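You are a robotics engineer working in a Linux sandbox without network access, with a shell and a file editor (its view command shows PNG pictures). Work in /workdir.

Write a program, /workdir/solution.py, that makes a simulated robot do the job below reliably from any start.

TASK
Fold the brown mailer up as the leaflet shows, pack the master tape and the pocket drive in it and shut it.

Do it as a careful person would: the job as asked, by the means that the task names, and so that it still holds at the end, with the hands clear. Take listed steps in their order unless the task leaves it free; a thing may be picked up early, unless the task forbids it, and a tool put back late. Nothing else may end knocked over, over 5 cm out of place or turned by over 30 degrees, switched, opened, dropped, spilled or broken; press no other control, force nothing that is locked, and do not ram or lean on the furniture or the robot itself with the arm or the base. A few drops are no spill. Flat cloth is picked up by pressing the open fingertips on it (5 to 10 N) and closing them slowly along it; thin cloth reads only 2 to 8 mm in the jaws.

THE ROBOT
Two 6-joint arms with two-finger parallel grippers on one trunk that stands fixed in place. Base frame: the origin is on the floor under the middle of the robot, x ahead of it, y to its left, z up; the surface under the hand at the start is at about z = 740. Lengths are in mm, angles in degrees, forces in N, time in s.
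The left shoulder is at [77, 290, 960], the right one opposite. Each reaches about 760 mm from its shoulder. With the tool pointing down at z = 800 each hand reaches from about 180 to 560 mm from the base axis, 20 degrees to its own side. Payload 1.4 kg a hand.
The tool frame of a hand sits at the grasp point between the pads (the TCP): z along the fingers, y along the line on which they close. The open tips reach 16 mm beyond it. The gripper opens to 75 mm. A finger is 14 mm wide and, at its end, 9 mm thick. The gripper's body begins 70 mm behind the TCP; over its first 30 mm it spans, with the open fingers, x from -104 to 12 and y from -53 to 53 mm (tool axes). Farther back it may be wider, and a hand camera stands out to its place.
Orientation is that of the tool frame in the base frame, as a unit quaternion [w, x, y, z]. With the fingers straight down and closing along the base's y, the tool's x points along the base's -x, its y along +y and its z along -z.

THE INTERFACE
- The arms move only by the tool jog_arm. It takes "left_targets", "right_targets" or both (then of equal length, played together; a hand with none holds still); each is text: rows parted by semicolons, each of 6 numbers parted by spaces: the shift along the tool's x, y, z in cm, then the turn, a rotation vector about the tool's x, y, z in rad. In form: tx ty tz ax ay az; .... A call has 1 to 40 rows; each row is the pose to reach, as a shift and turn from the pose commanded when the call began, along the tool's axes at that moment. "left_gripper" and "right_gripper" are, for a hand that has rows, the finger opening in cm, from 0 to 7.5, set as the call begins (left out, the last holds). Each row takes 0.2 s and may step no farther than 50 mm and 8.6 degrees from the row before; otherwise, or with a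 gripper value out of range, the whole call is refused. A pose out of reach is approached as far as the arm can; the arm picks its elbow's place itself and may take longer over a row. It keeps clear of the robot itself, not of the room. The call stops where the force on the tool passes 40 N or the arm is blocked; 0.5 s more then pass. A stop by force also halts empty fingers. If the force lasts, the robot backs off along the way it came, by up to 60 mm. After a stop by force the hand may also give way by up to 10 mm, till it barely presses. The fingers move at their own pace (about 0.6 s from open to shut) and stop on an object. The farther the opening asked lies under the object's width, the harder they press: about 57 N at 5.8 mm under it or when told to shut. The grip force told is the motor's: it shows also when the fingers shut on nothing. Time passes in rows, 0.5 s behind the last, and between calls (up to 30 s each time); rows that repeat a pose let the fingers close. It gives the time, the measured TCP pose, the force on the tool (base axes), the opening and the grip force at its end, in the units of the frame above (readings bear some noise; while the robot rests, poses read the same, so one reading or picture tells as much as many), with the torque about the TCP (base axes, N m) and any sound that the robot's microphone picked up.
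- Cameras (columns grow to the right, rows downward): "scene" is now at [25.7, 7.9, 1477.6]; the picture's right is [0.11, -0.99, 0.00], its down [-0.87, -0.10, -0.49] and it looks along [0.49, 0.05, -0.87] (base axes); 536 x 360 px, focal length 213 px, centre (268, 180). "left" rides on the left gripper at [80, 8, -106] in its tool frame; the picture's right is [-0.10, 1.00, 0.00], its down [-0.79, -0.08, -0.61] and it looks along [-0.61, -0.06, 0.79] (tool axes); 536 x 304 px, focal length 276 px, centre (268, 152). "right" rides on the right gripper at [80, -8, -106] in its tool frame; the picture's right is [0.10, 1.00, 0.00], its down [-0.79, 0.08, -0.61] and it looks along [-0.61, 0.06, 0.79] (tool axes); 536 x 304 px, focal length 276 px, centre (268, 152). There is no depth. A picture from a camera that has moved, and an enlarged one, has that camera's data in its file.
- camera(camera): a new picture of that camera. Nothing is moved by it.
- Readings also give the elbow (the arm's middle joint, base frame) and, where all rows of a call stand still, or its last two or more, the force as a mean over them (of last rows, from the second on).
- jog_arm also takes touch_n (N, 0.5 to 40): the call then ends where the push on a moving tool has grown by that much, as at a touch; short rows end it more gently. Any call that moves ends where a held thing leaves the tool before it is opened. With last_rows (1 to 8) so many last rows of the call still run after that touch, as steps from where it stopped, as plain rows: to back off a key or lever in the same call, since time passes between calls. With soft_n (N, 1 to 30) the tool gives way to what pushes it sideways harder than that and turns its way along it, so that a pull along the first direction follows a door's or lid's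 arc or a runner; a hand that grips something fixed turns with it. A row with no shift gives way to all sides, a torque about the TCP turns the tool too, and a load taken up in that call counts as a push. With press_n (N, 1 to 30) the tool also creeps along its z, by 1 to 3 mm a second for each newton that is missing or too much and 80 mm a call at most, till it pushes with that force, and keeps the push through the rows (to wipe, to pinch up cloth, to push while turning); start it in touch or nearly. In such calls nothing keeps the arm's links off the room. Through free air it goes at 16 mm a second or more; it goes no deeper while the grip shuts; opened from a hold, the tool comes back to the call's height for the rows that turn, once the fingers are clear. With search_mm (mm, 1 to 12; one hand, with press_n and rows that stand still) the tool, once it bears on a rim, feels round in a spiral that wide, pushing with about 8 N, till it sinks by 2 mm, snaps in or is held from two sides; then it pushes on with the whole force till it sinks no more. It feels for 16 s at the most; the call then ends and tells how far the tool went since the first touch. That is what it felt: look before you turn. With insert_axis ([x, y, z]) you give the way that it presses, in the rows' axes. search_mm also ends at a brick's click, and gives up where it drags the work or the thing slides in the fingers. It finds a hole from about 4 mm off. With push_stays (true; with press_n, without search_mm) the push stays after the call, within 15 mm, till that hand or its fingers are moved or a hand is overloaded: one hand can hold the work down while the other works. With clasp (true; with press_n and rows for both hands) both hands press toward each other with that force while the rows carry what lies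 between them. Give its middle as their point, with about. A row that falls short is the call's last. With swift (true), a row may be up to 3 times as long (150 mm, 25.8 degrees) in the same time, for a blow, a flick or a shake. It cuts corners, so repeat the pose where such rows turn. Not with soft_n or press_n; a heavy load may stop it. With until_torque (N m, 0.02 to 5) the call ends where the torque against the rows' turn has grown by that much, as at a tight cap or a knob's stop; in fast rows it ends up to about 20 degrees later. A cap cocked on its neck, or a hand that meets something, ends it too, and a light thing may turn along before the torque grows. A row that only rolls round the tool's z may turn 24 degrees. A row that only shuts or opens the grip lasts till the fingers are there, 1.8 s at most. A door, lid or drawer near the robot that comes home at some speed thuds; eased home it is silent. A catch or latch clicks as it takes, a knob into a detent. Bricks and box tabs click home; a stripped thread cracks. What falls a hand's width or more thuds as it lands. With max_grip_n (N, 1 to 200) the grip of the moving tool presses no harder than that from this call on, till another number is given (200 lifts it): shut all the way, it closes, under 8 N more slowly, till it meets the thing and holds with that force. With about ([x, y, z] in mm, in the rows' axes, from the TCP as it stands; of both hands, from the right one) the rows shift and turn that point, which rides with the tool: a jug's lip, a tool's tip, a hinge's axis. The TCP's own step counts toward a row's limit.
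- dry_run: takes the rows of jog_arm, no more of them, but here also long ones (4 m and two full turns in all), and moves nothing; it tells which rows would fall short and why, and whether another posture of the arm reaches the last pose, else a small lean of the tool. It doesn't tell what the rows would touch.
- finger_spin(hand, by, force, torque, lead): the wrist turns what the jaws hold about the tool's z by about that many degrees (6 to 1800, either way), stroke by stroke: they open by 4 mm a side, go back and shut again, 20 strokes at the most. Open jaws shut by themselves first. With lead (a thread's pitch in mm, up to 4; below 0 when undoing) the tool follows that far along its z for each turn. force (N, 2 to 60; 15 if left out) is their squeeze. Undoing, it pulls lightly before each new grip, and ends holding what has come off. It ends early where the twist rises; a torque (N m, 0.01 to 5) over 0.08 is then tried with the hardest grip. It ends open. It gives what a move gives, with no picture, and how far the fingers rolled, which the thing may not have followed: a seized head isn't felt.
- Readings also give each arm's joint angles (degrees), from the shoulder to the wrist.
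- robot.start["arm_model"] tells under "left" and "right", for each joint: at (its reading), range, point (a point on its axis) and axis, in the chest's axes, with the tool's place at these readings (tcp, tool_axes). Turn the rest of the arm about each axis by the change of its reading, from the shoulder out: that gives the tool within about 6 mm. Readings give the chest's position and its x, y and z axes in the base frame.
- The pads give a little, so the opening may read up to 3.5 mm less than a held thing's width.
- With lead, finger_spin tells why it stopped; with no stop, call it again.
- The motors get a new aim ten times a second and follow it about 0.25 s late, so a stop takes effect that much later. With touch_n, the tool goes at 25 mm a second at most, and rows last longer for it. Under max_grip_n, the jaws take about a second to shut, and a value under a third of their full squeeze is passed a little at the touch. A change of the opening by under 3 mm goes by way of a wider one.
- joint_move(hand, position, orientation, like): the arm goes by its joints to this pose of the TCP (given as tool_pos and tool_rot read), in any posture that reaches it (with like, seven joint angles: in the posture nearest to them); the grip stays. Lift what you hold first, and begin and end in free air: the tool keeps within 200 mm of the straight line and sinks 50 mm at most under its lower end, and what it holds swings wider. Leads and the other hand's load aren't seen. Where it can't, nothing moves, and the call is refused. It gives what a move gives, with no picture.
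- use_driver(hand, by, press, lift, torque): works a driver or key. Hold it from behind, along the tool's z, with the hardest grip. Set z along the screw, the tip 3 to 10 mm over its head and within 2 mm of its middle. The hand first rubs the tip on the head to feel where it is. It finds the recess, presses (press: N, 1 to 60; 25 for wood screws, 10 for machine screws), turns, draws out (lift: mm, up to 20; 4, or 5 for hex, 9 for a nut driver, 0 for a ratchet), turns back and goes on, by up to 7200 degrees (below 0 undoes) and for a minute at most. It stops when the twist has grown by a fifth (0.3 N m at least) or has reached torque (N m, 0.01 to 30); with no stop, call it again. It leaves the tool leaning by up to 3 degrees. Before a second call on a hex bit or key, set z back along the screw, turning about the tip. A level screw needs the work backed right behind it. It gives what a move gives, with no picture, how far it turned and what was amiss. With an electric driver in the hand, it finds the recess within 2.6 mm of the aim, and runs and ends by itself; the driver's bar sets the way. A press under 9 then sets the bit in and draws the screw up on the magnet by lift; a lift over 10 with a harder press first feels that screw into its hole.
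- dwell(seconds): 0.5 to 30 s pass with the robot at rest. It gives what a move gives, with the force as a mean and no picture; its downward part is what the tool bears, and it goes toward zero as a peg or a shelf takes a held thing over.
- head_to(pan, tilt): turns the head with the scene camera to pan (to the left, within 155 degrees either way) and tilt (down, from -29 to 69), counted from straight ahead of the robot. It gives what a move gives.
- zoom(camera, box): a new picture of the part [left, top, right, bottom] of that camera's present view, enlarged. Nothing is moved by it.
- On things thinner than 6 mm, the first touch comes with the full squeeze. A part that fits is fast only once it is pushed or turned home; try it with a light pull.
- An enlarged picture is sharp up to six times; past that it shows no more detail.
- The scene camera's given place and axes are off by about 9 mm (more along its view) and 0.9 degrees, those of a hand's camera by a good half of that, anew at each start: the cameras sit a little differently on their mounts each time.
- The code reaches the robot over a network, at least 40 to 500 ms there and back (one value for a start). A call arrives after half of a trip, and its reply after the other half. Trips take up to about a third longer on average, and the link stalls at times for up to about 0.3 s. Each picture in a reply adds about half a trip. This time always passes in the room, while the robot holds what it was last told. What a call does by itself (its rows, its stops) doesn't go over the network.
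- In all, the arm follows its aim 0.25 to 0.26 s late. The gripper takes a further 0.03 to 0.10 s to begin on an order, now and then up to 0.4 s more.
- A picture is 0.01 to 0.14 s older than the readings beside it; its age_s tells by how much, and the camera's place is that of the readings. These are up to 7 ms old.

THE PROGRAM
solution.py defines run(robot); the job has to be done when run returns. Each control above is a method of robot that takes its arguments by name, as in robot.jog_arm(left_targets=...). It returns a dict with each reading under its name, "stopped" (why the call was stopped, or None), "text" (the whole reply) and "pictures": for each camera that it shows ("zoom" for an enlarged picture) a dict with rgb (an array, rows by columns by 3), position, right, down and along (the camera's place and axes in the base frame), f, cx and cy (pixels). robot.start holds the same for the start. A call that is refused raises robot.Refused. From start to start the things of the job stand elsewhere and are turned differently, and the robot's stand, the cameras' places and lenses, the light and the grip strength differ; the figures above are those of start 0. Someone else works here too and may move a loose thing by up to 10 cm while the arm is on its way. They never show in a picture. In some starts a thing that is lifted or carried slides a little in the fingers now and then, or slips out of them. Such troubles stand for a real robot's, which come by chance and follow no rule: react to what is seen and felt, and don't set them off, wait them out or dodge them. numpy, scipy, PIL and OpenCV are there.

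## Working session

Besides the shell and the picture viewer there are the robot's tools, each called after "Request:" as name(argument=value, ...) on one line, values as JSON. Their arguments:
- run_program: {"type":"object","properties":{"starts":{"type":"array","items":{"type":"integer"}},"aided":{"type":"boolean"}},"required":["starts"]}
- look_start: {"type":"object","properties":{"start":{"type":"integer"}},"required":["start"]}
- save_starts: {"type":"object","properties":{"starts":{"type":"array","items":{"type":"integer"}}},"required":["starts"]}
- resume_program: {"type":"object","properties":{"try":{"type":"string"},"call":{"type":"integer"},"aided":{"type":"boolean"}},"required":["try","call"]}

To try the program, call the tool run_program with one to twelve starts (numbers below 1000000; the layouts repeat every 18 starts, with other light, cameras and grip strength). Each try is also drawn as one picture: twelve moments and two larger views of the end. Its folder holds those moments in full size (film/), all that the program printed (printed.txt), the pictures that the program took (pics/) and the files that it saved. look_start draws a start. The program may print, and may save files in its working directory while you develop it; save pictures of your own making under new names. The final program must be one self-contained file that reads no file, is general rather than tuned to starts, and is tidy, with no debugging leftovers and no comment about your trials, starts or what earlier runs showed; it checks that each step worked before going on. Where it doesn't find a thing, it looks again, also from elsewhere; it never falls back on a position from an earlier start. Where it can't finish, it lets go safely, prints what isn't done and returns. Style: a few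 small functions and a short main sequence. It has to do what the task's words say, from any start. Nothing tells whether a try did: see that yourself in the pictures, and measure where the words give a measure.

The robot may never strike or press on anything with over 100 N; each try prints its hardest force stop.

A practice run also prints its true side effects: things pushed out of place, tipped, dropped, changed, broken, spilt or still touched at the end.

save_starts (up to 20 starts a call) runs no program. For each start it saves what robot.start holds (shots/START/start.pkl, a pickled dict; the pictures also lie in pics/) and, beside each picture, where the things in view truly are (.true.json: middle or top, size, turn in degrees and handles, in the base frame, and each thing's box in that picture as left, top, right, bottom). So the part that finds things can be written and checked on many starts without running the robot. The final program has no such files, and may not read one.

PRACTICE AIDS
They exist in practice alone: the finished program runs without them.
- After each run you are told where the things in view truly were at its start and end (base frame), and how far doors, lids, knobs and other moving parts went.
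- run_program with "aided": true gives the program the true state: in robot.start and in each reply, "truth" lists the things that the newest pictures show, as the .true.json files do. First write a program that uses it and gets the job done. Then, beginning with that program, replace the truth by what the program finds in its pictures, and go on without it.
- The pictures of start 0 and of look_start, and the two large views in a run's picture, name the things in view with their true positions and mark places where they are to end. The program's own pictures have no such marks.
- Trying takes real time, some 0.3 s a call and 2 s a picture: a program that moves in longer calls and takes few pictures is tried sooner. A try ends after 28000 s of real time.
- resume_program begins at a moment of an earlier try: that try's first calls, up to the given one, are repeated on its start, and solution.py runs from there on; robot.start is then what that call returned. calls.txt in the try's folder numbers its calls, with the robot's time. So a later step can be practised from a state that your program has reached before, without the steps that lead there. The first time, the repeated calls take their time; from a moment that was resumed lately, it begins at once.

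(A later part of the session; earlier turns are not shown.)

```bash
cd /workdir; cat src/a_core.py src/n_step.py src/p_fold.py
```

```text
"""Fold the brown mailer, pack the master tape and the pocket drive, and shut it.

Lengths are in mm, angles in degrees and forces in N. The mailer's frame has its origin on the table
under the middle of its floor, X along its length, Y toward the lid and Z up. A side is +1 (right) or -1.
"""
import re
from contextlib import suppress

import cv2
import numpy as np
from scipy.spatial.transform import Rotation

X, Y, Z = np.eye(3)
NAME = {1: 'right', -1: 'left'}
STIFFNESS = np.array([80, 80, 80, 10, 10, 10.])  # of the joints, N m per rad
FLEX = .055  # a loaded link gives way by this share of its joint's trail, and the readings don't show it
CUBE = np.mgrid[-1:2:2, -1:2:2, -1:2:2].reshape(3, -1).T
JOINTS = [0, 1, 3, 4, 5, 6]  # the third of the seven readings is no real joint
TIP = 16.  # the fingertips lie this far beyond the TCP


class Failed(Exception):
    """A step did not work and can't be put right."""


def vec(*values):
    return np.array(values, float)


def turn(axis, degrees=None):
    """The rotation about an axis, or the one given by a rotation vector in rad."""
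    axis = np.asarray(axis, float)
    return cv2.Rodrigues(axis if degrees is None else axis * np.radians(degrees))[0]


def rotvec(R):
    return Rotation.from_matrix(R).as_rotvec()


def wrap(degrees):
    return (degrees + 180) % 360 - 180


def sin(degrees):
    return np.sin(np.radians(degrees))


def cos(degrees):
    return np.cos(np.radians(degrees))


def hand(side, out=0, near=0, roll=0):
    """A hand pointing down with its camera toward the mailer's front, then rolled (camera outward)
    and leant outward and toward the front."""
    lean = turn(np.radians([near, side * out, 0]))
    return lean @ turn(Z, side * roll) @ np.array([-Y, -X, -Z]).T


class Frame:
    """A place and a rotation."""

    def __init__(self, p=(0, 0, 0), R=np.eye(3)):
        self.p, self.R = np.array(p, float), np.array(R, float)

    def __call__(self, points):
        return np.asarray(points, float) @ self.R.T + self.p

    def __matmul__(self, other):
        return Frame(self(other.p), self.R @ other.R)

    def inverse(self):
        return Frame(-self.R.T @ self.p, self.R.T)

    def toward(self, other, share):
        return Frame(self.p + (other.p - self.p) * share, self.R @ turn(rotvec(self.R.T @ other.R) * share))

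    def gap(self, other):
        return np.linalg.norm(self.p - other.p), np.degrees(np.linalg.norm(rotvec(self.R.T @ other.R)))

    @property
    def yaw(self):
        return np.degrees(np.arctan2(self.R[1, 0], self.R[0, 0]))


class Arm:
    """One arm's kinematics. Its poses are those of the point between the fingertips."""

    def __init__(self, side, reading, model):
        self.side, self.name = side, NAME[side]
        chest = Frame(reading['chest position'], np.array(reading['chest axes']).T)
        self.at = np.radians(model['at'])[JOINTS]
        self.limits = np.radians(np.add(model['range'], (.5, -.5)))[JOINTS].T
        self.limits[0, 2] = np.radians(25)  # a straight elbow might flip over
        self.points = chest(model['point'])[JOINTS]
        axes = (np.array(model['axis']) @ chest.R.T)[JOINTS]
        self.axes = axes / np.linalg.norm(axes, axis=1)[:, None]
        tool = Rotation.from_matrix(np.array(model['tool_axes']).T).as_matrix()
        self.home = chest @ Frame(model['tcp'], tool) @ Frame(TIP * Z)
        self.offset = np.zeros(6)  # from the joints' readings to their true angles
        self.shift = np.zeros(3)  # from where the arm is told to stand to where it does
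        self.mount = Frame()  # from where the hand's camera is told to sit to where it does
        self.read(reading)
        self.settle()

    def read(self, reading):
        w, x, y, z = reading[self.name + '_tool_rot']
        self.pose = Frame(reading[self.name + '_tool_pos'], Rotation.from_quat([x, y, z, w]).as_matrix()) @ Frame(TIP * Z)
        self.q = self.solve(self.pose, np.radians(reading[self.name + '_joint angles'])[JOINTS])[0]
        self.opening = reading[self.name + '_opening']

    def settle(self):
        """Takes the present pose as what the motors were last told."""
        self.sent = self.pose
        self.aim, self.push = self.true_pose(), np.zeros(3)

    def links(self, q):
        """The pose at these joint angles, and a point and the axis of each joint."""
        link, points, axes = Frame(), [], []
        for point, axis, angle in zip(self.points, self.axes, q - self.at):
            points.append(link(point))
            axes.append(link.R @ axis)
            R = turn(axis * angle)
            link = link @ Frame(point - R @ point, R)
        return link @ self.home, np.array(points), np.array(axes)

    def forward(self, q):
        """The pose and the Jacobian at these joint angles."""
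        pose, points, axes = self.links(q)
        return pose, np.vstack([np.cross(axes, pose.p - points).T, axes.T])

    def solve(self, pose, q):
        """The joint angles near q for a pose, and by how much they miss it. At a joint's limit the hand's rotation gives way first."""
        weight = vec(1, 1, 1, 40, 40, 40)
        for _ in range(40):
            now, J = self.forward(q)
            miss, J = weight * np.r_[pose.p - now.p, rotvec(pose.R @ now.R.T)], J * weight[:, None]
            for _ in range(2):
                step = np.linalg.solve(J.T @ J + (4 + 20 * np.linalg.norm(miss)) * np.eye(6), J.T @ miss)
                J = J * ~((q <= self.limits[0]) & (step < 0) | (q >= self.limits[1]) & (step > 0))
            q = np.clip(q + step, *self.limits)
            if np.abs(step).max() < 1e-4:
                break
        return q, np.linalg.norm(miss)

    def loaded(self, pose, push, q):
        """What to tell the soft joints so that they push with a force at a true pose."""
        q, miss = self.solve(Frame(-self.shift) @ pose, q)
        trail = self.forward(q)[1][:3].T @ push / 1000 / STIFFNESS
        return self.links(np.clip(q - self.offset + (1 + FLEX) * trail, *self.limits))[0], q, miss

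    def trail(self):
        return self.solve(self.sent, self.q)[0] - self.q

    def force(self):
        """The force with which the fingertips push, from how far the joints trail."""
        weight = vec(1, 1, 1, 6, 6, 6)
        lever = self.forward(self.q)[1][:3].T * weight[:, None] / 1000
        return np.linalg.lstsq(lever, STIFFNESS * self.trail() * weight, rcond=None)[0]

    def true_pose(self):
        return Frame(self.shift) @ self.links(self.q + self.offset - FLEX * self.trail())[0]

    def fingers(self):
        """Points whose hulls cover the fingers and the palm."""
        pose = self.true_pose()
        corners = (7, -6, 8), (7, 8, 8), (-12, -6, 6), (-12, 8, 6), (16, -6, -75), (16, 32, -75), (-70, -6, -60), (-70, 32, -60)
        return [pose([(x, side * (self.opening / 2 + y), z) for x, y, z in corners]) for side in NAME] \
            + [pose((-45, 0, -88) + CUBE * (60, 75, 12))]

    def parts(self):
        """Points whose hulls cover the whole arm."""
        pose, joints = self.true_pose(), self.links(self.q + self.offset)[1] + self.shift
        rods = [(joints[1], joints[2], 48), (joints[2], joints[3], 40), (joints[3], joints[4], 48),
                (joints[4], pose((-44, 0, -120)), 36), (pose((0, 0, -135)), pose((85, 0, -128)), 18)]
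        return self.fingers() + [np.r_[a + CUBE * radius, b + CUBE * radius] for a, b, radius in rods]


def at(point, R, push=(0, 0, 0)):
    """A waypoint: where the fingertips go, how the hand stands and with what force it pushes."""
    return Frame(point, R), np.array(push, float)


class Hands:
    """Moves both arms along waypoints."""

    def __init__(self, robot):
        self.robot = robot
        self.arm = {side: Arm(side, robot.start, robot.start['arm_model'][name]) for side, name in NAME.items()}
        self.clicks = 0
        self.lost = True  # whether the motors' aim may differ from what they were last told

    def note(self, reply):
        if 'left_tool_pos' in reply:
            for arm in self.arm.values():
                arm.read(reply)
        self.clicks += 'click' in reply['text']
        return reply

    def plan(self, arm, way, frame, speed):
        """Rows (told pose, meant pose, force) through the waypoints."""
        rows, q, last, last_push, told = [], arm.q, arm.aim, arm.push, arm.sent
        for pose, push in way:
            pose, push = frame @ pose, frame.R @ push
            shift, angle = last.gap(pose)
            count = max(shift / (speed / 5), angle / 6.5, np.linalg.norm(push - last_push) / 5, .1)
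            for share in np.linspace(0, 1, int(np.ceil(count)) + 1)[1:]:
                meant, force = last.toward(pose, share), last_push + (push - last_push) * share
                before, (target, q, miss) = q, arm.loaded(meant, force, q)
                self.check(arm, q, miss)
                shift, angle = told.gap(target)
                parts = int(max(shift / 42, angle / 8, np.abs(q - before).max() / .16)) + 1
                rows += [(told.toward(target, (i + 1) / parts), meant, force) for i in range(parts)]
                told = target
            last, last_push = pose, push
        return rows

    def check(self, arm, q, miss):
        if miss > 25:
            raise Failed('a pose is out of reach of the %s hand' % arm.name)

    def move(self, ways, frame=Frame(), speed=100, grip=None):
        """Takes the hands through their waypoints together."""
        rows = {side: self.plan(self.arm[side], way, frame, speed) for side, way in ways.items()}
        count = max(len(r) for r in rows.values())
        rows = {side: [r[i * len(r) // count] for i in range(count)] for side, r in rows.items()}
        first, lack = 0, 0
        while first < count:
            reply = self.jog({side: own[first:first + 40] for side, own in rows.items()}, grip)
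            short = re.search(r'row (\d+):.*short by ([\d.]+) mm', reply['text'])  # such a row is its call's last
            last = min(count, first + (int(short[1]) if short else 40))
            for side, own in rows.items():
                arm = self.arm[side]
                arm.sent, arm.aim, arm.push = own[last - 1]
            if reply['stopped']:
                return self.go_on(reply['stopped'], {side: own[first:] for side, own in rows.items()}, speed)
            first, lack = last, lack + (float(short[2]) + 1 if short else 0)
            self.lost |= lack > 0
            if lack > 20 and first < count:
                raise Failed('a move fell short')

    def jog(self, rows, grip):
        call = {}
        for side, own in rows.items():
            arm = self.arm[side]
            steps = [(arm.sent @ Frame(-TIP * Z)).inverse() @ row[0] @ Frame(-TIP * Z) for row in own]
            call[arm.name + '_targets'] = '; '.join('%.3f %.3f %.3f %.5f %.5f %.5f' % (*s.p / 10, *rotvec(s.R)) for s in steps)
            if grip is not None:
                call[arm.name + '_gripper'] = grip / 10
        return self.note(self.robot.jog_arm(**call))

    def go_on(self, why, rows, speed):
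        """After a stop both arms go slack. A move that stopped only because card slid from the fingers is taken up again."""
        ways = {side: [(arm.aim, arm.push)] for side, arm in self.arm.items()}
        for arm in self.arm.values():
            arm.settle()
        self.lost = True
        row = re.search(r'row (\d+).*left the tool', why)
        if not row:
            raise Failed('a move was stopped')
        self.move({**ways, **{side: [r[1:] for r in own[int(row[1]) - 1:]] for side, own in rows.items()}}, speed=speed)

    def grip(self, side, opening, force=200):
        """Opens or shuts the fingers while the hand stands still, and gives the opening that they come to."""
        reply = self.note(self.robot.jog_arm(**{NAME[side] + '_targets': '0 0 0 0 0 0', NAME[side] + '_gripper': opening / 10}, max_grip_n=force))
        if reply['stopped']:
            self.go_on(reply['stopped'], {}, 100)
        return self.arm[side].opening

    def dwell(self, seconds):
        self.note(self.robot.dwell(seconds=seconds))

    def recover(self):
        """Tells both arms anew where to be, in the base frame. They must be in free air."""
        for arm in self.arm.values() if self.lost else ():
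            tcp = arm.sent @ Frame(-TIP * Z)
            x, y, z, w = Rotation.from_matrix(tcp.R).as_quat().tolist()
            like = np.insert(np.degrees(arm.q), 2, 0).tolist()
            with suppress(self.robot.Refused):
                self.note(self.robot.joint_move(hand=arm.name, position=tcp.p.tolist(), orientation=[w, x, y, z], like=like))
        self.lost = False


def hold(job, side, point, R, push=(0, 0, -18)):
    """Presses shut fingertips on the card."""
    point = vec(*point, 5)
    job.go(side, at(point + 85 * Z, R), at(point + 14 * Z, R), speed=220, grip=0)
    job.go(side, at(point - 4 * Z, R), speed=60)
    job.go(side, at(job.now(side).p, R, push))


def grip_panel(job, side, name, point, R, force, angle=91):
    """Grips a panel that stands about upright, sets its wall to an angle and presses the mailer on the table by it."""
    upright = Frame(point, R)
    now = panel_frames(job.angle)[name] @ panel_frames({'front wall': angle, 'back wall': angle})[name].inverse() @ upright
    rolled = R @ turn(rotvec(R.T @ now.R) * (.3, 1, 1))  # the arm can't follow the whole slant of the lid
    job.go(side, *round_lid(job, side, Frame(now(-95 * Z), rolled)), speed=220, grip=75 if name == 'lid' else 56)
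    job.go(side, at(now.p, rolled), speed=100)
    job.gripping.add(side)
    if not 1 < job.hands.grip(side, 0) < 8:
        raise Failed('the fingers missed the ' + name)
    job.go(side, at(upright.p + (job.now(side).p - now.p) * (1, 0, 1), R, -force * Z / 2), speed=50)
    job.go(side, at(job.now(side).p, R, -force * Z))
    job.angle[name.replace('lid', 'back wall')] = angle - 1


def grip_front(job, side, x=48, out=30, force=16):
    grip_panel(job, side, 'front wall', (side * x, -51, 35), hand(side, out, -1, 90), force)


def lift_off(job, *sides, height=110):
    """Takes the load off the hands, lets go and draws them back along the fingers."""
    for side in job.gripping & set(sides):
        job.go(side, at(job.now(side).p, job.now(side).R))
        job.hands.grip(side, 45)
        job.gripping.remove(side)
        job.go(side, at(job.now(side)(-70 * Z), job.now(side).R), speed=150)
    now = {side: job.now(side) for side in sides}
    job.both({side: [at(pose.p, pose.R), at(pose(-max(0, height - pose.p[2]) * Z), pose.R)] for side, pose in now.items()}, speed=200)


def withdraw(job):
    """Lets go and takes both hands clear, even if a move is stopped on the way."""
    for _ in range(3):
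        with suppress(Failed):
            lift_off(job, *NAME)
            return make_way(job, *NAME)
    raise Failed('the hands are caught')


def try_once(job, step, unsure=None):
    """Runs a step as far as it goes, and looks at what it has done. Unsure names the angles that it changes, with their ranges."""
    try:
        step(job)
    except Failed as trouble:
        report(job, 'FAILED %s' % trouble, '', 1, -1)
    withdraw(job)
    look_well(job, unsure)


def attempt(job, what, step, done, unsure=None, tries=5):
    """Repeats a step till a new picture shows that it has worked."""
    for _ in range(tries):
        if done():
            return
        try_once(job, step, unsure)
    if not done():
        raise Failed('could not ' + what)


class Flap:
    """A wall of the mailer, and the point of an edge by which a hand raises it."""

    def __init__(self, name, side, pivot, edge, moment):
        self.name, self.side = name, side
        self.pivot = vec(*pivot, 1.5)
        self.radius = np.linalg.norm(vec(*edge, 1.5) - self.pivot)
        self.out = (vec(*edge, 1.5) - self.pivot) / self.radius
        self.force = moment / self.radius

    def along(self, angle):
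        return self.out * cos(angle) + Z * sin(angle)

    def normal(self, angle):
        return Z * cos(angle) - self.out * sin(angle)

    def edge(self, angle):
        return self.pivot + self.radius * self.along(angle)

    def behind(self, angle, overlap):
        """Where the fingertips are when they lie against the flap, so far below its edge."""
        point = self.edge(angle) - overlap * self.along(max(angle, 90)) + 8 * self.out
        return np.maximum(point, (-np.inf, -np.inf, 3))


def break_crease(job, flap, R, top, squeeze, slant=(0, 0, 0)):
    """Slides the shut fingers over the table against the edge of a flat wall and lifts it by friction."""
    side, out = flap.side, flap.out
    beside = flap.edge(0) + 14 * out + 3 * Z
    job.go(side, at(beside + 70 * Z, R), at(beside + 10 * Z, R), speed=220, grip=0)
    job.go(side, at(beside - 6 * Z, R), at(beside - 6 * Z, R, -3.5 * Z), speed=40)
    start = job.now(side).p - 6 * out
    job.go(side, *[at(start, R, -share * min(squeeze[1][0], 7.5) * (out + slant) - 3.5 * Z) for share in np.linspace(.3, 1, 8)])
    offset = job.now(side).p - flap.edge(0)
    report(job, 'touch', ini(flap.name), side, -side)
    if abs(offset @ out - 7) > 9:
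        raise Failed('the fingers missed the edge of the ' + flap.name)
    way = [at(flap.edge(a) + offset, R, flap.force * min(1, a / 8) * flap.normal(a) - np.interp(a, *squeeze) * (flap.along(a) + slant))
           for a in (0, 3, *np.arange(top, 6, -10)[::-1])]
    job.go(side, *way, speed=flap.radius * .8)
    report(job, 'lift', ini(flap.name), side, -side)
    job.go(side, at(job.now(side).p + 8 * out, R), at(flap.edge(top / 2) + 25 * out + 12 * Z, R), speed=150)


def push_over(job, flap, stance, top, overlap, last):
    """Gets behind a wall that has begun to rise, pushes it on to the top angle and holds it there. Stance gives the hand's rotation at each angle."""
    side, start = flap.side, job.angle[flap.name]
    first = flap.behind(start, overlap) + 14 * flap.out
    job.go(side, at(first + 10 * flap.out + (overlap + 20) * Z, stance(start)), at(first, stance(start)), speed=220, grip=0)
    way = [at(flap.behind(a, overlap), stance(a), flap.force * np.interp(a, [start, start + 12], [0, 1])
              * (np.interp(a, [start, start * 1.5 + 25], [0, 1]) * flap.normal(a) - np.interp(a, [35, 50, 80], [.8, .6, 0]) * flap.along(a)))
           for a in np.linspace(start, top, 14)]
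    job.go(side, *way, at(flap.behind(top, overlap), stance(top), last * flap.force * flap.normal(top)), speed=flap.radius)
    job.hands.dwell(7)
    report(job, 'over', ini(flap.name) + ' l llw', side, -side)
    job.go(side, *[at(flap.behind(a, overlap), stance(a)) for a in np.linspace(top - 10, 65, 6)], at(flap.behind(62, -25), stance(62)), speed=200)
    report(job, 'rest', ini(flap.name) + ' l llw', side, -side)


def raise_front(job):
    flap = Flap('front wall', 1, (26, -51.5), (26, -112.3), 265)
    if job.angle[flap.name] < 8:
        hold(job, -1, (0, 22), hand(-1, near=-33, roll=90), (0, -4, -18))
        break_crease(job, flap, hand(1, roll=-90), 50, ([15, 50], [8, 7.5]))
    else:
        hold(job, -1, (-10, 62), hand(-1, near=-33, roll=90), (0, -3, -15))
        push_over(job, flap, lambda angle: hand(1, 10, 15, -90), 148, 13, 2.8)


def raise_back(job):
    """The half-raised lid outweighs the floor and tips it, so its angle is measured with the floor held down."""
    flap = Flap('back wall', -1, (-92, 51.5), (-92, 199), 265)
    if job.angle[flap.name] < 35:
        hold(job, 1, (-20, 5), hand(1, out=30, roll=60), (0, 3, -18))
        look(job, {flap.name: (0, 40)})
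        for enough in 12, 12, 7, 6:
            if job.angle[flap.name] >= enough:
                break
            break_crease(job, flap, hand(-1, roll=71), 55, ([15, 50], [8, 5]), -.3 * X)
            make_way(job, -1)
            look(job, {flap.name: (0, 40)})
        lift_off(job, 1)
    if job.angle[flap.name] >= 6:
        hold(job, 1, (141, 0), hand(1, out=33, near=21), (0, 0, -18))
        push_over(job, flap, lambda angle: hand(-1, np.interp(angle, [105, 145], [39, 15]), roll=85), 145, 18, 1.3)
        job.go(1, at(job.now(1).p + 100 * Z, job.now(1).R), speed=200)


EAR_STANCES = {'back': ([0, 60, 100], [(42, 10, -25), (45, 16, -30), (45, 28, -30)]),
               'front': ([0, 60, 130], [(40, 18, 100), (45, 15, 90), (45, 8, 80)])}


def fold_ear(job, side, end):
    """Pushes an ear round low down, so that its wall stays upright."""
    name, toward = '%s %s ear' % (NAME[side], end), 1 if end == 'back' else -1

    def behind(angle, gap=10, radius=36, force=0):
        frame = panel_frames({**job.angle, name: angle})[name]
        knots, stances = EAR_STANCES[end]
        R = hand(side, *(np.interp(angle, knots, column) for column in zip(*stances)))
        return at(frame((side * (80 + radius), toward * 65, -gap)), R, force * frame.R @ Z)
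    start = job.angle[name]
    first = behind(start, 22, 85)[0]
    job.go(side, at(first.p + 70 * Z, first.R), at(first.p, first.R), behind(start, 22), speed=200, grip=0)
    job.go(side, *[behind(a, force=np.interp(a - start, [0, 15], [0, 3])) for a in np.linspace(start, 146, 14)], speed=45)
    job.hands.dwell(3)
    report(job, 'ear', ini(name) + ' fw bw', side, -side)
    last = behind(146)[0]
    job.go(side, behind(125), behind(110), at(behind(110)[0].p + (side * 45, 0, 70), last.R), speed=150)
    report(job, 'rest', ini(name) + ' fw bw', side, -side)


def fold_ears(job, side):
    place_tray(job, side)
    grip_front(job, -side)
    report(job, 'grip', 'fw', -side)
    for end in ('back', 'front'):
        if job.angle['%s %s ear' % (NAME[side], end)] < 68:
            fold_ear(job, side, end)


def by_finger(side, point, R, opening, push=(0, 0, 0)):
    """The waypoint that puts the middle of one finger's tip on a point: the inner finger, or the front one if the hand is rolled."""
    return at(point + R @ (0, -side * (opening / 2 + 4), 4), R, push)


def side_parts(side):
    return [NAME[side] + part for part in (' outer wall', ' wall top', ' inner wall')]


def behind_strip(side, outer, bend, across=0., along=0., gap=5):
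    """The waypoint that lays the inner finger on the end of a side flap whose two upper creases share the bend."""
    parts, slope = side_parts(side), outer + bend
    frame = panel_frames(dict(zip(parts, (outer, bend / 2, bend / 2))))[parts[2]]
    lean, near = np.interp(slope, [60, 130, 180, 240], [0, 15, 15, 0]), np.interp(slope, [40, 100], [0, 32])
    point = frame((side * 209.5, np.interp(slope, [40, 120], [-20, -13]), -1.5)) - turn(-side * Y, max(slope, 90 - lean)) @ (side * 20, 0, gap)
    return by_finger(side, np.maximum(point, (-np.inf, -np.inf, 8)), hand(side, lean, near), 62, frame.R @ (-side * along, 0, across))


def roll_over(job, side):
    """Pushes a half-raised side flap up, over the ears and down with one finger, while the other comes to lie outside."""
    names = ' '.join(map(ini, side_parts(side)))
    outer, top, inner = (job.angle[name] for name in side_parts(side))
    bend, first = top + inner, behind_strip(side, outer, top + inner, gap=20)[0]
    job.go(side, at(first.p + (side * 10, 0, 60), first.R), at(first.p, first.R), speed=220, grip=62)
    steps = [(o, bend + np.interp(o - outer, [0, 20], [0, 22]), np.interp(o - outer, [0, 15], [.5, 1.7]), np.interp(o + bend, [30, 70], [2, 0]))
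             for o in np.linspace(outer, 90, 7)]
    steps += [(90, b, 3.3, np.interp(b, [90, 130], [0, -2])) for b in np.linspace(min(bend + 22, 130), 152, 9)[1:]]
    for i in range(0, len(steps), 5):
        job.go(side, *(behind_strip(side, *step) for step in steps[i:i + 5]), speed=70)
        report(job, 'roll %d %d' % steps[i + 4][:2], names + ' fw bw l llw', side)
        if side * (job.now(side).p - behind_strip(side, *steps[i + 4])[0].p)[0] > 8.5 or np.linalg.norm(job.hands.arm[side].force()) > 10:
            job.go(side, *(behind_strip(side, *step[:2]) for step in steps[i + 3::-2]), at(first.p, first.R), speed=70)
            raise Failed('the %s wall is caught' % NAME[side])


def rock(job, side, squeeze):
    """Grips the double wall and leans inward. The fingers roll on it, and the inner one draws the inner wall down."""
    R, clicks, x = hand(side, 0, 32), job.hands.clicks, job.now(side).p[0]
    job.hands.grip(side, 14)
    job.go(side, at((x, -10, 25), R))
    job.hands.grip(side, 0, squeeze)
    point = job.now(side).p
    for angle in 0, 4.5, 9, 13, 17, 20:
        if job.hands.clicks == clicks:
            job.go(side, *[at(point, turn(Y, -side * angle) @ R, (side * angle * squeeze / 80, 0, -12))] * 2, speed=30)
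            report(job, 'rock %g %.0f' % (squeeze, angle), ' '.join(map(ini, side_parts(side))), side)
    job.go(side, at(job.now(side).p, job.now(side).R))
    job.hands.grip(side, 16)
    job.go(side, at(point, R))


def latch(job, side):
    """Squeezes the double wall shut, and works the inner wall down till its tab clicks into the slot."""
    names = ' '.join(map(ini, side_parts(side))) + ' fw bw'
    R, clicks = hand(side, 0, 32), job.hands.clicks
    job.go(side, *[at((side * 84, -10, 26), R, -6 * Z)] * 2, grip=46)
    job.go(side, at((side * 79, -10, job.now(side).p[2]), R))
    report(job, 'deep', names, side)
    for squeeze in 20, 20, 12, 30:
        if job.hands.clicks == clicks and job.hands.grip(side, 0) > 11:
            report(job, 'jam', names, side)
            job.go(side, at(job.now(side).p, R, 4 * Z), at(job.now(side).p, R))
        report(job, 'shut', names, side)
        if job.hands.clicks > clicks:
            break
        rock(job, side, squeeze)


def flatten_wing(job):
    """Pushes back the wing by which the back wall was raised, as it would stand in the side flap's way."""
    R = hand(-1, 35, 10, 90)
    job.go(-1, at((-135, 5, 150), R), at((-108, 12, 118), R), speed=200, grip=0)
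    job.go(-1, at((-108, 60, 118), R, 2.5 * Y), speed=60)
    report(job, 'flatten', 'llw l bw', -1)
    job.go(-1, at((-108, 25, 118), R), at((-150, 5, 140), R), speed=150)
    job.angle['left lid wing'] = -3
    report(job, 'flat', 'llw l bw', -1)


def raise_side(job, side):
    """Lifts a side flap off the table, and tells whether a finger fits under its end."""
    names = side_parts(side)

    def risen():
        return panel_frames(job.angle)[names[2]]((side * 209.5, 0, 0))[2] >= 15
    for _ in range(3):
        if not risen():
            break_crease(job, Flap(names[0], side, (side * 83.3, -27), (side * 209.5, -27), 160), hand(side), 55, ([3, 15], [6, 3]))
            make_way(job, side)
            look(job, dict.fromkeys(names[:2], (0, 50)))
    return risen()


def fold_side(job, side):
    """One hand holds the mailer by its lid while the other rolls a side flap over the ears."""
    place_tray(job, side, side)
    grip_panel(job, -side, 'lid', (-side * 57, 51, 91), turn(X, -2) @ hand(-side, 55, 0, 90), 15)
    report(job, 'held', 'fw bw l', -side)
    if side < 0:
        flatten_wing(job)
        make_way(job, -1)
    look(job, {'back wall': (60, 100)})
    if job.angle['back wall'] < 78:
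        raise Failed('the back wall is not upright')
    if raise_side(job, side):
        roll_over(job, side)
        clicks = job.hands.clicks
        try:
            latch(job, side)
        finally:
            job.hands.grip(side, 40)
            if job.hands.clicks == clicks:  # a loose inner wall would hook the finger
                job.go(side, *(behind_strip(side, *step) for step in ((90, 150), (90, 130), (80, 110), (60, 100), (45, 90, 0, 0, 25))), speed=60, grip=62)
                report(job, 'backed', ' '.join(map(ini, side_parts(side))), side)


def fold_walls(job):
    attempt(job, 'raise the front wall', raise_front, lambda: job.angle['front wall'] > 74, {'front wall': (0, 100)}, 7)
    attempt(job, 'raise the back wall', raise_back, lambda: job.angle['back wall'] > 62, {'back wall': (0, 100), 'left lid wing': (0, 50)})
    mark(job, 'back')
    for side in NAME:
        ears = ['%s %s ear' % (NAME[side], end) for end in ('back', 'front')]
        attempt(job, 'fold the %s ears' % NAME[side], lambda job: fold_ears(job, side), lambda: min(job.angle[ear] for ear in ears) > 68,
                {'back wall': (56, 100), **dict.fromkeys(ears, (0, 110))}, 3)
    mark(job, 'ears')
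    for side in NAME:
        parts = side_parts(side)
        attempt(job, 'fold the %s wall' % NAME[side], lambda job: fold_side(job, side), lambda: sum(job.angle[part] for part in parts) > 245,
                {'back wall': (56, 100), **dict.fromkeys(parts[:2], (2, 90))})
    mark(job, 'tray')
```

```bash
cd /workdir; cat src/p_lid.py src/m_job.py
```

```text
TUCKED = 112  # bent so far, the tuck flap passes the front wall and keeps most of its spring


def behind_tuck(job, angle, gap=0, push=(0, 0, 0), radius=43, give=0):
    """The waypoint that lays the right hand's front finger on the outside of the tuck flap, when the lid gives way by so many degrees."""
    frame = panel_frames({**job.angle, 'tuck flap': angle, 'lid': job.angle['lid'] + give})['tuck flap']
    R = turn(X, job.angle['lid'] * (job.angle['lid'] > 12) + np.interp(angle, [40, TUCKED], [0, -30])) @ hand(1, 55, 0, 90)
    return by_finger(1, frame((18, 212 + radius, -gap - np.interp(angle, [0, 60], [6.5, 10]))), R, 54, frame.R @ push)


def fold_tuck(job):
    """Clamps the lid high up and pushes the tuck flap over."""
    grip_panel(job, -1, 'lid', (-58, 50, 116), hand(-1, 72, 1, 90), 14)
    report(job, 'clamp', 'bw l tf llw', -1)
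    holder = job.now(-1)
    job.go(-1, *[at(holder.p - 5 * Y, holder.R, (0, -force, -14)) for force in (2, 4, 4, 0)])  # a back wall that leans out would tip the mailer
    report(job, 'clamp', 'bw l tf llw', -1)
    look(job, {'back wall': (70, 100)})
    start, holder = job.angle['tuck flap'], job.now(-1)
    first = behind_tuck(job, start, 18)[0]
    job.go(1, at(first(-85 * Z) - 70 * Y, first.R), at(first(-85 * Z), first.R), at(first.p, first.R), speed=200, grip=54)
    for part in np.split(np.r_[start + np.arange(3), np.linspace(start + 10, TUCKED + 4, 12)], 3):
        way = [behind_tuck(job, a, push=np.interp(a - start, [0, 3, 40], [2, 7, 6]) * Z) for a in part]
        job.both({1: way, -1: [at(holder.p, holder.R, -14 * Z - push * Y) for _, push in way]}, speed=45)
        report(job, 'tuck %d' % part[-1], 'bw l tf', 1, -1)
    job.hands.dwell(5)
    last = behind_tuck(job, 60, 15, radius=34)[0]
    job.go(1, behind_tuck(job, 95, radius=34), at(last.p, last.R), at(last(-60 * Z), last.R))
    report(job, 'rest', 'bw l tf', 1, -1)


def fold_wing(job, side):
    """Pushes a wing round with the front finger and pinches it flat against the lid."""
    name, R, opening = NAME[side] + ' lid wing', hand(side, 74, 0, 90), 52
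    names = 'bw l tf llw rlw'
    place_tray(job, side)
    grip_panel(job, -side, 'front wall', (-side * 22, -55, 49), turn(X, 4) @ hand(-side, 62, 0, 90), 16, 86)
    report(job, 'held', names, -side)
    look(job)

    def behind(angle, gap=5, force=0):
        give = {'back wall': np.interp(force * cos(angle), [-2, 0, 2], [84, job.angle['back wall'], 91]), 'lid': 1.6 * force * cos(angle)}
        frame = panel_frames({**job.angle, **give, name: angle})[name]
        return by_finger(side, frame((side * 113, 152, -1.5 - gap)), R, opening, force * frame.R @ Z)
    start = job.angle[name]
    first = behind(start, 22)[0]
    job.go(side, at(first(-45 * Z) - 60 * Y + 15 * Z, R), at(first(-45 * Z), R), at(first.p, R), speed=200, grip=opening)
    for part in np.split(np.r_[start + np.arange(3), np.linspace(start + 10, 135, 12)], 3):
        job.go(side, *[behind(a, force=np.interp(a - start, [0, 3, 40], [1.5, 5, 4])) for a in part], speed=45)
        report(job, 'wing %d' % part[-1], names, side, -side)
    job.go(side, at(job.now(side).p - 10 * Y, R), grip=30)
    job.hands.grip(side, 9)
    report(job, 'pinch', names, side, -side)
    job.hands.dwell(5)
    job.go(side, behind(140), behind(110), behind(90), behind(80, 12), at(behind(80, 12)[0](-60 * Z), R), grip=opening)
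    job.angle['back wall'] = 84  # it has given way so far
    report(job, 'rest', names, side, -side)


def lid_frame(job, angle):
    return panel_frames({**job.angle, 'lid': angle})['lid']


def straddle(job):
    """Pushes the tuck flap toward the lid's crease, and pinches it so against the wings.
    With a lid that hangs low the push would slide the mailer away, so then the left hand backs it."""
    low, backing, first = job.angle['lid'] > 25, hand(-1, 50, -15, 90), behind_tuck(job, 58, 18, radius=40)[0]
    way_in = [at(first(-70 * Z), first.R), at(first.p, first.R)]
    if low:
        job.go(-1, at((-120, 100, 120), backing), at((-8, 85, 52), backing), at((-8, 64, 52), backing), speed=200, grip=0)
    job.go(1, *way_in, speed=200, grip=54)
    for part, limit in zip(np.split(np.linspace(58, TUCKED - 2, 8), 2), (5.6, 7)):
        way = [behind_tuck(job, a, 0, np.interp(a, [56, 80], [0, 5.5]) * vec(0, -np.interp(a, [70, 105], [.6, 0]), 1),
                           np.interp(a, [58, 110], [40, 35]), np.interp(a, [58, 70, 110], [0, 4, 3]) * (-.8 if low else 1)) for a in part]
        job.both({1: way, -1: [at((-8, 59, 52), backing, -push[1] * Y) for _, push in way]} if low else {1: way}, speed=45)
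        report(job, 'push %d' % (1 + (limit > 6)), 'bw l tf', 1)
        if np.linalg.norm(job.hands.arm[1].force()) > limit + 2 * low:
            job.go(1, *way_in[::-1])
            raise Failed('the tuck flap does not give way')
    job.gripping.add(1)
    job.hands.grip(1, 32, 10)
    report(job, 'straddle', 'bw l tf', 1)
    if low:
        job.both({1: [at(job.now(1).p, job.now(1).R)], -1: [at((-8, 60, 52), backing)]})
        job.go(-1, at((-8, 85, 52), backing), at((-120, 100, 120), backing), speed=200)
        make_way(job, -1)
    job.angle['lid'] += 8 if low else 4


def swing_lid(job):
    """Carries the lid round till the tuck flap's end is behind the front wall. Gives the point of the lid that the back finger lies on."""
    start = job.angle['lid']
    grasp = lid_frame(job, start).inverse() @ job.now(1)

    def on_lid(angle):
        """The force that shuts the lid and neither tips nor slides the mailer."""
        return lid_frame(job, angle).R @ vec(0, -min(7, 2.6 / np.tan(np.radians(max(angle, 1)))), 2.6)
    job.go(1, at(job.now(1).p, job.now(1).R, on_lid(start) * (start > 12) - 7 * Z * (start <= 12)))
    report(job, 'free', 'bw l tf llw rlw', 1)
    for a, b in ((8, 24), (32, 48), (52, 58), (62, 70)):
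        if b > start:
            job.go(1, *[(lid_frame(job, a) @ grasp, on_lid(a)) for a in np.linspace(max(a, start), b, 3)], speed=50)
        report(job, 'lid %d' % b, 'fw bw l tf llw rlw', 1)
    return grasp((0, -22, -4))


def tuck_in(job):
    """Swings the lid over, lets the tuck flap go behind the front wall and pushes the lid down."""
    spot, opening = swing_lid(job), 48

    def press(angle, slant, force):
        R = turn(X, slant) @ hand(1, 50, 0, 90)
        return at(lid_frame(job, angle)(spot) + R @ (0, opening / 2 + 4, 4), R, (0, -.4, -force))
    job.go(1, at(job.now(1).p, job.now(1).R, (0, -.4, -4.5)))
    report(job, 'firm', 'fw bw l tf llw rlw', 1)
    job.gripping.remove(1)
    job.go(1, press(76, 25, 4.5), speed=40, grip=opening)
    report(job, 'open', 'fw bw l tf llw rlw', 1)
    job.go(1, press(80, 10, 4.5), press(86, -3, 6), press(92, -10, 11), speed=40)
    job.hands.dwell(6)
    report(job, 'home', 'fw bw l tf llw rlw', 1)
    job.go(1, at(job.now(1).p, job.now(1).R), at(job.now(1).p + 70 * Z, job.now(1).R), speed=40)
    job.angle.update({'back wall': 91, 'tuck flap': 88})
    report(job, 'tucked', 'fw bw l tf llw rlw', 1)


def press_home(job):
    """Presses the lid down while the other hand sets the front wall upright, so that it holds the tuck flap fast."""
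    top, front = hand(1, 45, 0, 90), hand(-1, 45, 20, 90)
    job.go(1, at((30, -22, 140), top), at((-12, -22, 88), top), speed=200, grip=0)
    job.go(1, *[at((-12, -22, 64), top, -force * Z) for force in (0, 3, 7, 12)], speed=40)
    job.go(-1, at((-65, -95, 95), front), at((-20, -78, 44), front), speed=200, grip=0)
    job.go(-1, at((-20, -63, 44), front, 4 * Y), speed=40)
    job.hands.dwell(8)
    report(job, 'upright', 'fw bw l tf llw rlw', 1, -1)
    job.go(-1, at((-20, -80, 44), front), at((-65, -95, 95), front))
    job.go(1, at(job.now(1).p, top), at(job.now(1).p + 70 * Z, top), speed=40)
    report(job, 'shut', 'fw bw l tf llw rlw', 1)


def close_up_lid(job):
    place_tray(job)
    attempt(job, 'fold the tuck flap', fold_tuck, lambda: job.angle['tuck flap'] > 20, {'tuck flap': (-20, 80)}, 3)
    job.angle['tuck flap'] = 62  # seen almost edge on, it can't be measured well
    mark(job, 'tuck')
    for side in NAME:
        wing = NAME[side] + ' lid wing'
        attempt(job, 'fold the ' + wing, lambda job: fold_wing(job, side), lambda: job.angle[wing] > 84, {wing: (0, 120)}, 4)
    mark(job, 'wings')
    place_tray(job)
    shut(job)


def shut(job):
    unsure = {}

    def step(job):
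        unsure.clear()
        straddle(job)
        unsure['lid'] = 40, 96
        tuck_in(job)
    for _ in range(3):
        attempt(job, 'tuck the lid in', step, lambda: job.angle['lid'] > 72, unsure)
        try_once(job, press_home, {'lid': (56, 96)})
        if job.angle['back wall'] + job.angle['lid'] > 178:
            return
    raise Failed('could not press the lid home')


SHOULDER_PLATE = vec(20, 0, 850) + CUBE * (160, 400, 3)
HEAD_POSES = (0, 62), (0, 60), (8, 56), (-8, 66)


class Job:
    """The robot, and what it knows of the mailer."""

    def __init__(self, robot):
        self.robot = robot
        self.hands = Hands(robot)
        self.box = Frame((380, 0, 740), turn(Z, -90))
        self.angle = dict.fromkeys(list(PANELS)[1:], 0.)
        self.items = {}  # the frame under the middle of each item
        self.table = None
        self.gripping = set()  # the hands that grip the mailer
        self.scene = None  # the latest whole picture of the scene camera
        self.scene_mount = Frame()  # from where that camera is told to sit to where it does
        self.views = {side: [] for side in NAME}  # the hands' views of the flat blank

    def go(self, side, *way, **options):
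        return self.hands.move({side: way}, self.box, **options)

    def both(self, ways, **options):
        return self.hands.move(ways, self.box, **options)

    def now(self, side):
        return self.box.inverse() @ self.hands.arm[side].true_pose()

    def scene_picture(self, around=None):
        """A picture of the whole scene, or one enlarged to show these points."""
        if around is None:
            picture = self.scene = Picture(self.hands.note(self.robot.camera(camera='scene'))['pictures']['scene'])
        else:
            pixels, size = self.scene.project(self.scene.camera.inverse()(around)), vec(536, 360)
            half = size * np.clip(((pixels.max(axis=0) - pixels.min(axis=0)) / size).max(), 1 / 6, 1) / 2
            middle = np.clip((pixels.max(axis=0) + pixels.min(axis=0)) / 2, half, size - half)
            reply = self.robot.zoom(camera='scene', box=np.r_[middle - half, middle + half].tolist())
            picture = Picture(self.hands.note(reply)['pictures']['zoom'])
        picture.camera = picture.camera @ self.scene_mount
        picture.block([SHOULDER_PLATE, *self.hands.arm[1].parts(), *self.hands.arm[-1].parts()])
        return picture

    def hand_picture(self, side):
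        arm = self.hands.arm[side]
        picture = Picture(self.hands.note(self.robot.camera(camera=arm.name))['pictures'][arm.name])
        picture.camera = arm.true_pose() @ arm.pose.inverse() @ picture.camera @ arm.mount
        picture.block(arm.fingers() + self.hands.arm[-side].parts())
        return picture

    def panels(self, box=None, angle=None):
        return [(box or self.box) @ frame for frame in panel_frames(angle or self.angle).values()]

    def close_up(self, margin=25, changes=({},)):
        """An enlarged picture of the mailer, wide enough for it with each of these changes of its angles."""
        points = np.concatenate([self.box(corners({**self.angle, **change})) for change in changes])
        return self.scene_picture((points[:, None] + CUBE * (margin, margin, 0)).reshape(-1, 3))


def shifted(box, values):
    """The mailer's frame after a slide and a turn on the table."""
    return box @ Frame((values[0], values[1], 0), turn(Z, values[2]))


def look_for_blank(job):
    """Finds the flat blank anywhere on the table, and gives the close-up of it."""
    job.box = find_blank(job.scene_picture(), job.box.p[2])
    picture = job.close_up()
    values, edges = fit(picture, lambda v: picture.seen(job.panels(shifted(job.box, v))), np.zeros(3), vec(20, 20, 5), (14, 8, 4, 2))
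    job.box = shifted(job.box, values)
    if (edges.weight > .25).mean() < .4:
        raise Failed('the flat mailer is not to be seen')
    return picture


VIEWS = [((40, -20, 130), 15, 0, 0), ((20, 0, 80), 35, 0, 0), ((40, -20, 90), 25, 0, 75), ((70, -60, 90), 0, 25, 30), ((90, -70, 80), 0, -12, -15)]


def view_blank(job, side):
    """Notes where a hand's camera truly is, by its picture of the flat blank."""
    arm, picture = job.hands.arm[side], job.hand_picture(side)
    frames = picture.seen(job.panels())
    try:
        values = vec(0, 0, 0, *aim_camera(picture, frames))
        values, edges = fit(picture, lambda v: [nudge(v) @ f for f in frames], values, vec(15, 15, 15, 5, 5, 5), (20, 14, 10, 6, 3, 2))
    except Failed:
        return
    told = arm.true_pose().inverse() @ picture.camera @ arm.mount.inverse()
    found = (edges.weight > .25)
    say('view', side, len(found), found.mean().round(2), values)
    if found.sum() > 70 and found.mean() > .55:
        job.views[side].append((picture, arm.q - FLEX * arm.trail(), told, job.box.inverse() @ picture.camera @ nudge(values).inverse()))


def calibrate(job):
    """Finds the errors of both arms' joints and of all three cameras' mounts from the views of the blank."""
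    apex = vec(4.7, 39.9, 0) * [(1, 1, 1), (1, -1, 1)]
    tips = {}
    for side, views in job.views.items():
        if len(views) < 3:
            raise Failed('the %s hand does not see the mailer' % NAME[side])
        picture, _, told, _ = views[0]
        tips[side] = find_fingertips([view[0] for view in views], picture.project(told.inverse()(apex)))

    def misses(values):
        box, rows = shifted(Frame(values[3] * Z) @ job.box, values), []
        for side, own in zip(NAME, values[4:].reshape(2, -1)):
            offset, mount, shift = np.split(own, (6, 12))
            for picture, q, told, seen in job.views[side]:
                hand_by_eye = box @ seen @ (told @ nudge(mount)).inverse()
                gap = (Frame(shift) @ job.hands.arm[side].links(q + np.radians(offset))[0]).inverse() @ hand_by_eye
                rows += [gap.p, 3 * np.degrees(rotvec(gap.R))]
            rows += list(2 * (picture.project((told @ nudge(mount)).inverse()(apex)) - tips[side]))
        return np.concatenate(rows)

    values, spread = np.zeros(34), np.r_[15, 15, 1.5, 2, [.6, .5, .6, 3, 2, 2, 4, 4, 6, .35, .35, .35, 12, 12, 5] * 2]
    for tolerance in (30, 8, 3):
        values = adjust(misses, values, spread, tolerance, .6)
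    say('calibrated', values, 'rms', np.sqrt(np.mean(misses(values) ** 2)).round(2))
    for side, own in zip(NAME, values[4:].reshape(2, -1)):
        arm = job.hands.arm[side]
        arm.offset, arm.mount, arm.shift = np.radians(own[:6]), nudge(own[6:12]), own[12:]
        arm.aim = arm.true_pose()
    return shifted(Frame(values[3] * Z) @ job.box, values)


def learn_errors(job):
    """Shows the flat blank to both hands' cameras, and sets the arms and the scene camera right by it."""
    before = job.box
    stand = Frame(np.clip(job.box(MIDDLE), (320, -60, 0), (400, 110, 2000)), turn(Z, -90))
    job.views = {side: [] for side in NAME}
    for side in NAME:
        for point, *stance in VIEWS:
            job.hands.move({side: [at(vec(*point) * (side, 1, 1), hand(side, *stance))] * 3}, stand, speed=200, grip=75)
            view_blank(job, side)
        make_way(job, side)
    make_way(job, *NAME, high=True)
    picture = look_for_blank(job)
    if before.gap(job.box)[0] > 3:
        raise Failed('the flat mailer does not lie still')
    frames, true_box = picture.seen(job.panels()), calibrate(job)
    edges = Edges(picture, frames)
    edges.match(frames, 2)
    job.box = true_box
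    frames = picture.seen(job.panels())
    values = np.zeros(6)
    for tolerance in (30, 5, 1):
        values = adjust(lambda v: edges.misses([nudge(v) @ f for f in frames]), values, vec(7, 7, 10, .7, .7, .7), tolerance)
    job.scene_mount = job.scene_mount @ nudge(values).inverse()
    say('scene', values)


def round_lid(job, side, goal):
    """The way to a pose: over the top, if the lid stands in between."""
    now = job.now(side)
    between = job.angle['back wall'] > 30 and min(now.p[1], goal.p[1]) < 0 and max(now.p[1], goal.p[1]) > 90 and min(now.p[2], goal.p[2]) < 240
    return [at((*pose.p[:2], 245), pose.R) for pose in (now, goal) if between] + [at(goal.p, goal.R)]


def make_way(job, *sides, high=False):
    """Takes hands out of the scene camera's sight of the mailer, or high up, of the whole table."""
    stand = job.box.inverse() @ Frame((380, 0, job.box.p[2]), turn(Z, -90))
    goals = {side: Frame((side * 275, -30, 330), hand(side, 0, 50, 15)) if high else Frame((side * 270, -70, 190), hand(side, 20, 0, 30)) for side in sides}
    job.both({side: round_lid(job, side, stand @ goal) for side, goal in goals.items()}, speed=220)
    job.hands.recover()


def survey(job):
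    """Finds the blank, learns the errors of the arms and cameras, and maps the table."""
    for pan, tilt in HEAD_POSES:
        job.hands.note(job.robot.head_to(pan=pan, tilt=tilt))
        try:
            make_way(job, *NAME, high=True)
            look_for_blank(job)
            make_way(job, *NAME)
            learn_errors(job)
            job.table = Table(job.scene_picture(), job.box)
            return
        except Failed as failure:
            report(job, 'FAILED %s' % failure)
            trouble = failure
    raise trouble


def family(names):
    """The numbers of these panels and of all that hang on them."""
    names = set(names)
    for name, panel in PANELS.items():
        if panel[0] in names:
            names.add(name)
    return [i for i, name in enumerate(PANELS) if name in names]


def search_place(job, picture, unsure, reach):
    """Slides and turns the model on the table till the panels whose angles are known lie on the picture."""
    slides = np.mgrid[-reach:reach + 1:4, -reach:reach + 1:4].reshape(2, -1).T
    best = (-1,)
    for yaw in np.arange(-(reach // 8), reach // 8 + 1) * 3:
        frames = [picture.seen(job.panels(shifted(job.box, (*slide, yaw)))) for slide in ((0, 0), (1, 0), (0, 1))]
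        edges = Edges(picture, frames[0])
        edges.keep(~np.isin(edges.panel, family(unsure)))
        drift = np.stack([edges.pixels(f) - edges.pixels(frames[0]) for f in frames[1:]], axis=1)
        score = edges.score(frames[0], slides @ drift, 2.5).sum(axis=0)
        best = max(best, (score.max(), *slides[score.argmax()], yaw))
    job.box = shifted(job.box, best[1:])


def search_angle(job, picture, name, angles, unsure):
    """Tries the angles for one crease and keeps the one that suits the picture best."""
    names = name, name.replace('wall top', 'inner wall')  # the creases on both sides of a wall's narrow top bend together

    def merit(angle):
        frames = picture.seen(job.panels(angle={**job.angle, **dict.fromkeys(names, angle)}))
        edges = Edges(picture, frames)
        edges.keep(~np.isin(edges.panel, family(unsure)))
        return (edges.score(frames, np.linspace(-2, 2, 3)[:, None] * edges.normal[:, None], 1.2).max(axis=1) - .5).sum()
    job.angle.update(dict.fromkeys(names, max(angles, key=merit)))


def look(job, unsure=None):
    """Measures the mailer's place and all its angles. Unsure gives a range for those that may have changed much."""
    unsure, known, results = unsure or {}, (job.box, job.angle), []
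    for reach in 24, 112:
        picture = job.close_up(reach + 20, [{name: ends[i] for name, ends in unsure.items()} for i in (0, 1)])
        job.angle = dict(job.angle)
        try:
            results.append((measure(job, picture, unsure, reach), job.box, job.angle))
            job.fit = results[-1][0]; looked(job, picture)
        finally:
            job.box, job.angle = known
        if results[-1][0] > .7:
            break
    share, box, angle = max(results, key=lambda result: result[0])
    if share < .55:
        raise Failed('the mailer is not to be made out')
    job.box, job.angle = box, angle


def look_well(job, unsure=None):
    """Looks at the mailer; if need be again, with the hands high up and the head turned."""
    for pan, tilt in HEAD_POSES[1:]:
        with suppress(Failed):
            return look(job, unsure)
        make_way(job, *NAME, high=True)
        job.hands.note(job.robot.head_to(pan=pan, tilt=tilt))
        job.scene_picture()
    look(job, unsure)


def measure(job, picture, unsure, reach):
    """Fits the model to a picture, and gives the share of its edges that are found."""
    search_place(job, picture, unsure, reach)
    for i, (name, (low, high)) in enumerate(unsure.items()):
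        search_angle(job, picture, name, np.arange(low, high + 1, 2 if name == 'back wall' else 4), list(unsure)[i + 1:])
    names, start = list(job.angle), vec(*job.angle.values())

    def frames_for(values):
        return picture.seen(job.panels(shifted(job.box, values), dict(zip(names, start + values[3:]))))
    spread = np.r_[4, 4, 2, np.where(np.abs(start) > 3, 5., 1.5)]
    values, edges = fit(picture, frames_for, np.zeros(len(spread)), spread, (8, 5, 3))
    job.box, job.angle = shifted(job.box, values), dict(zip(names, start + values[3:]))
    return (edges.weight > .25).mean()
```

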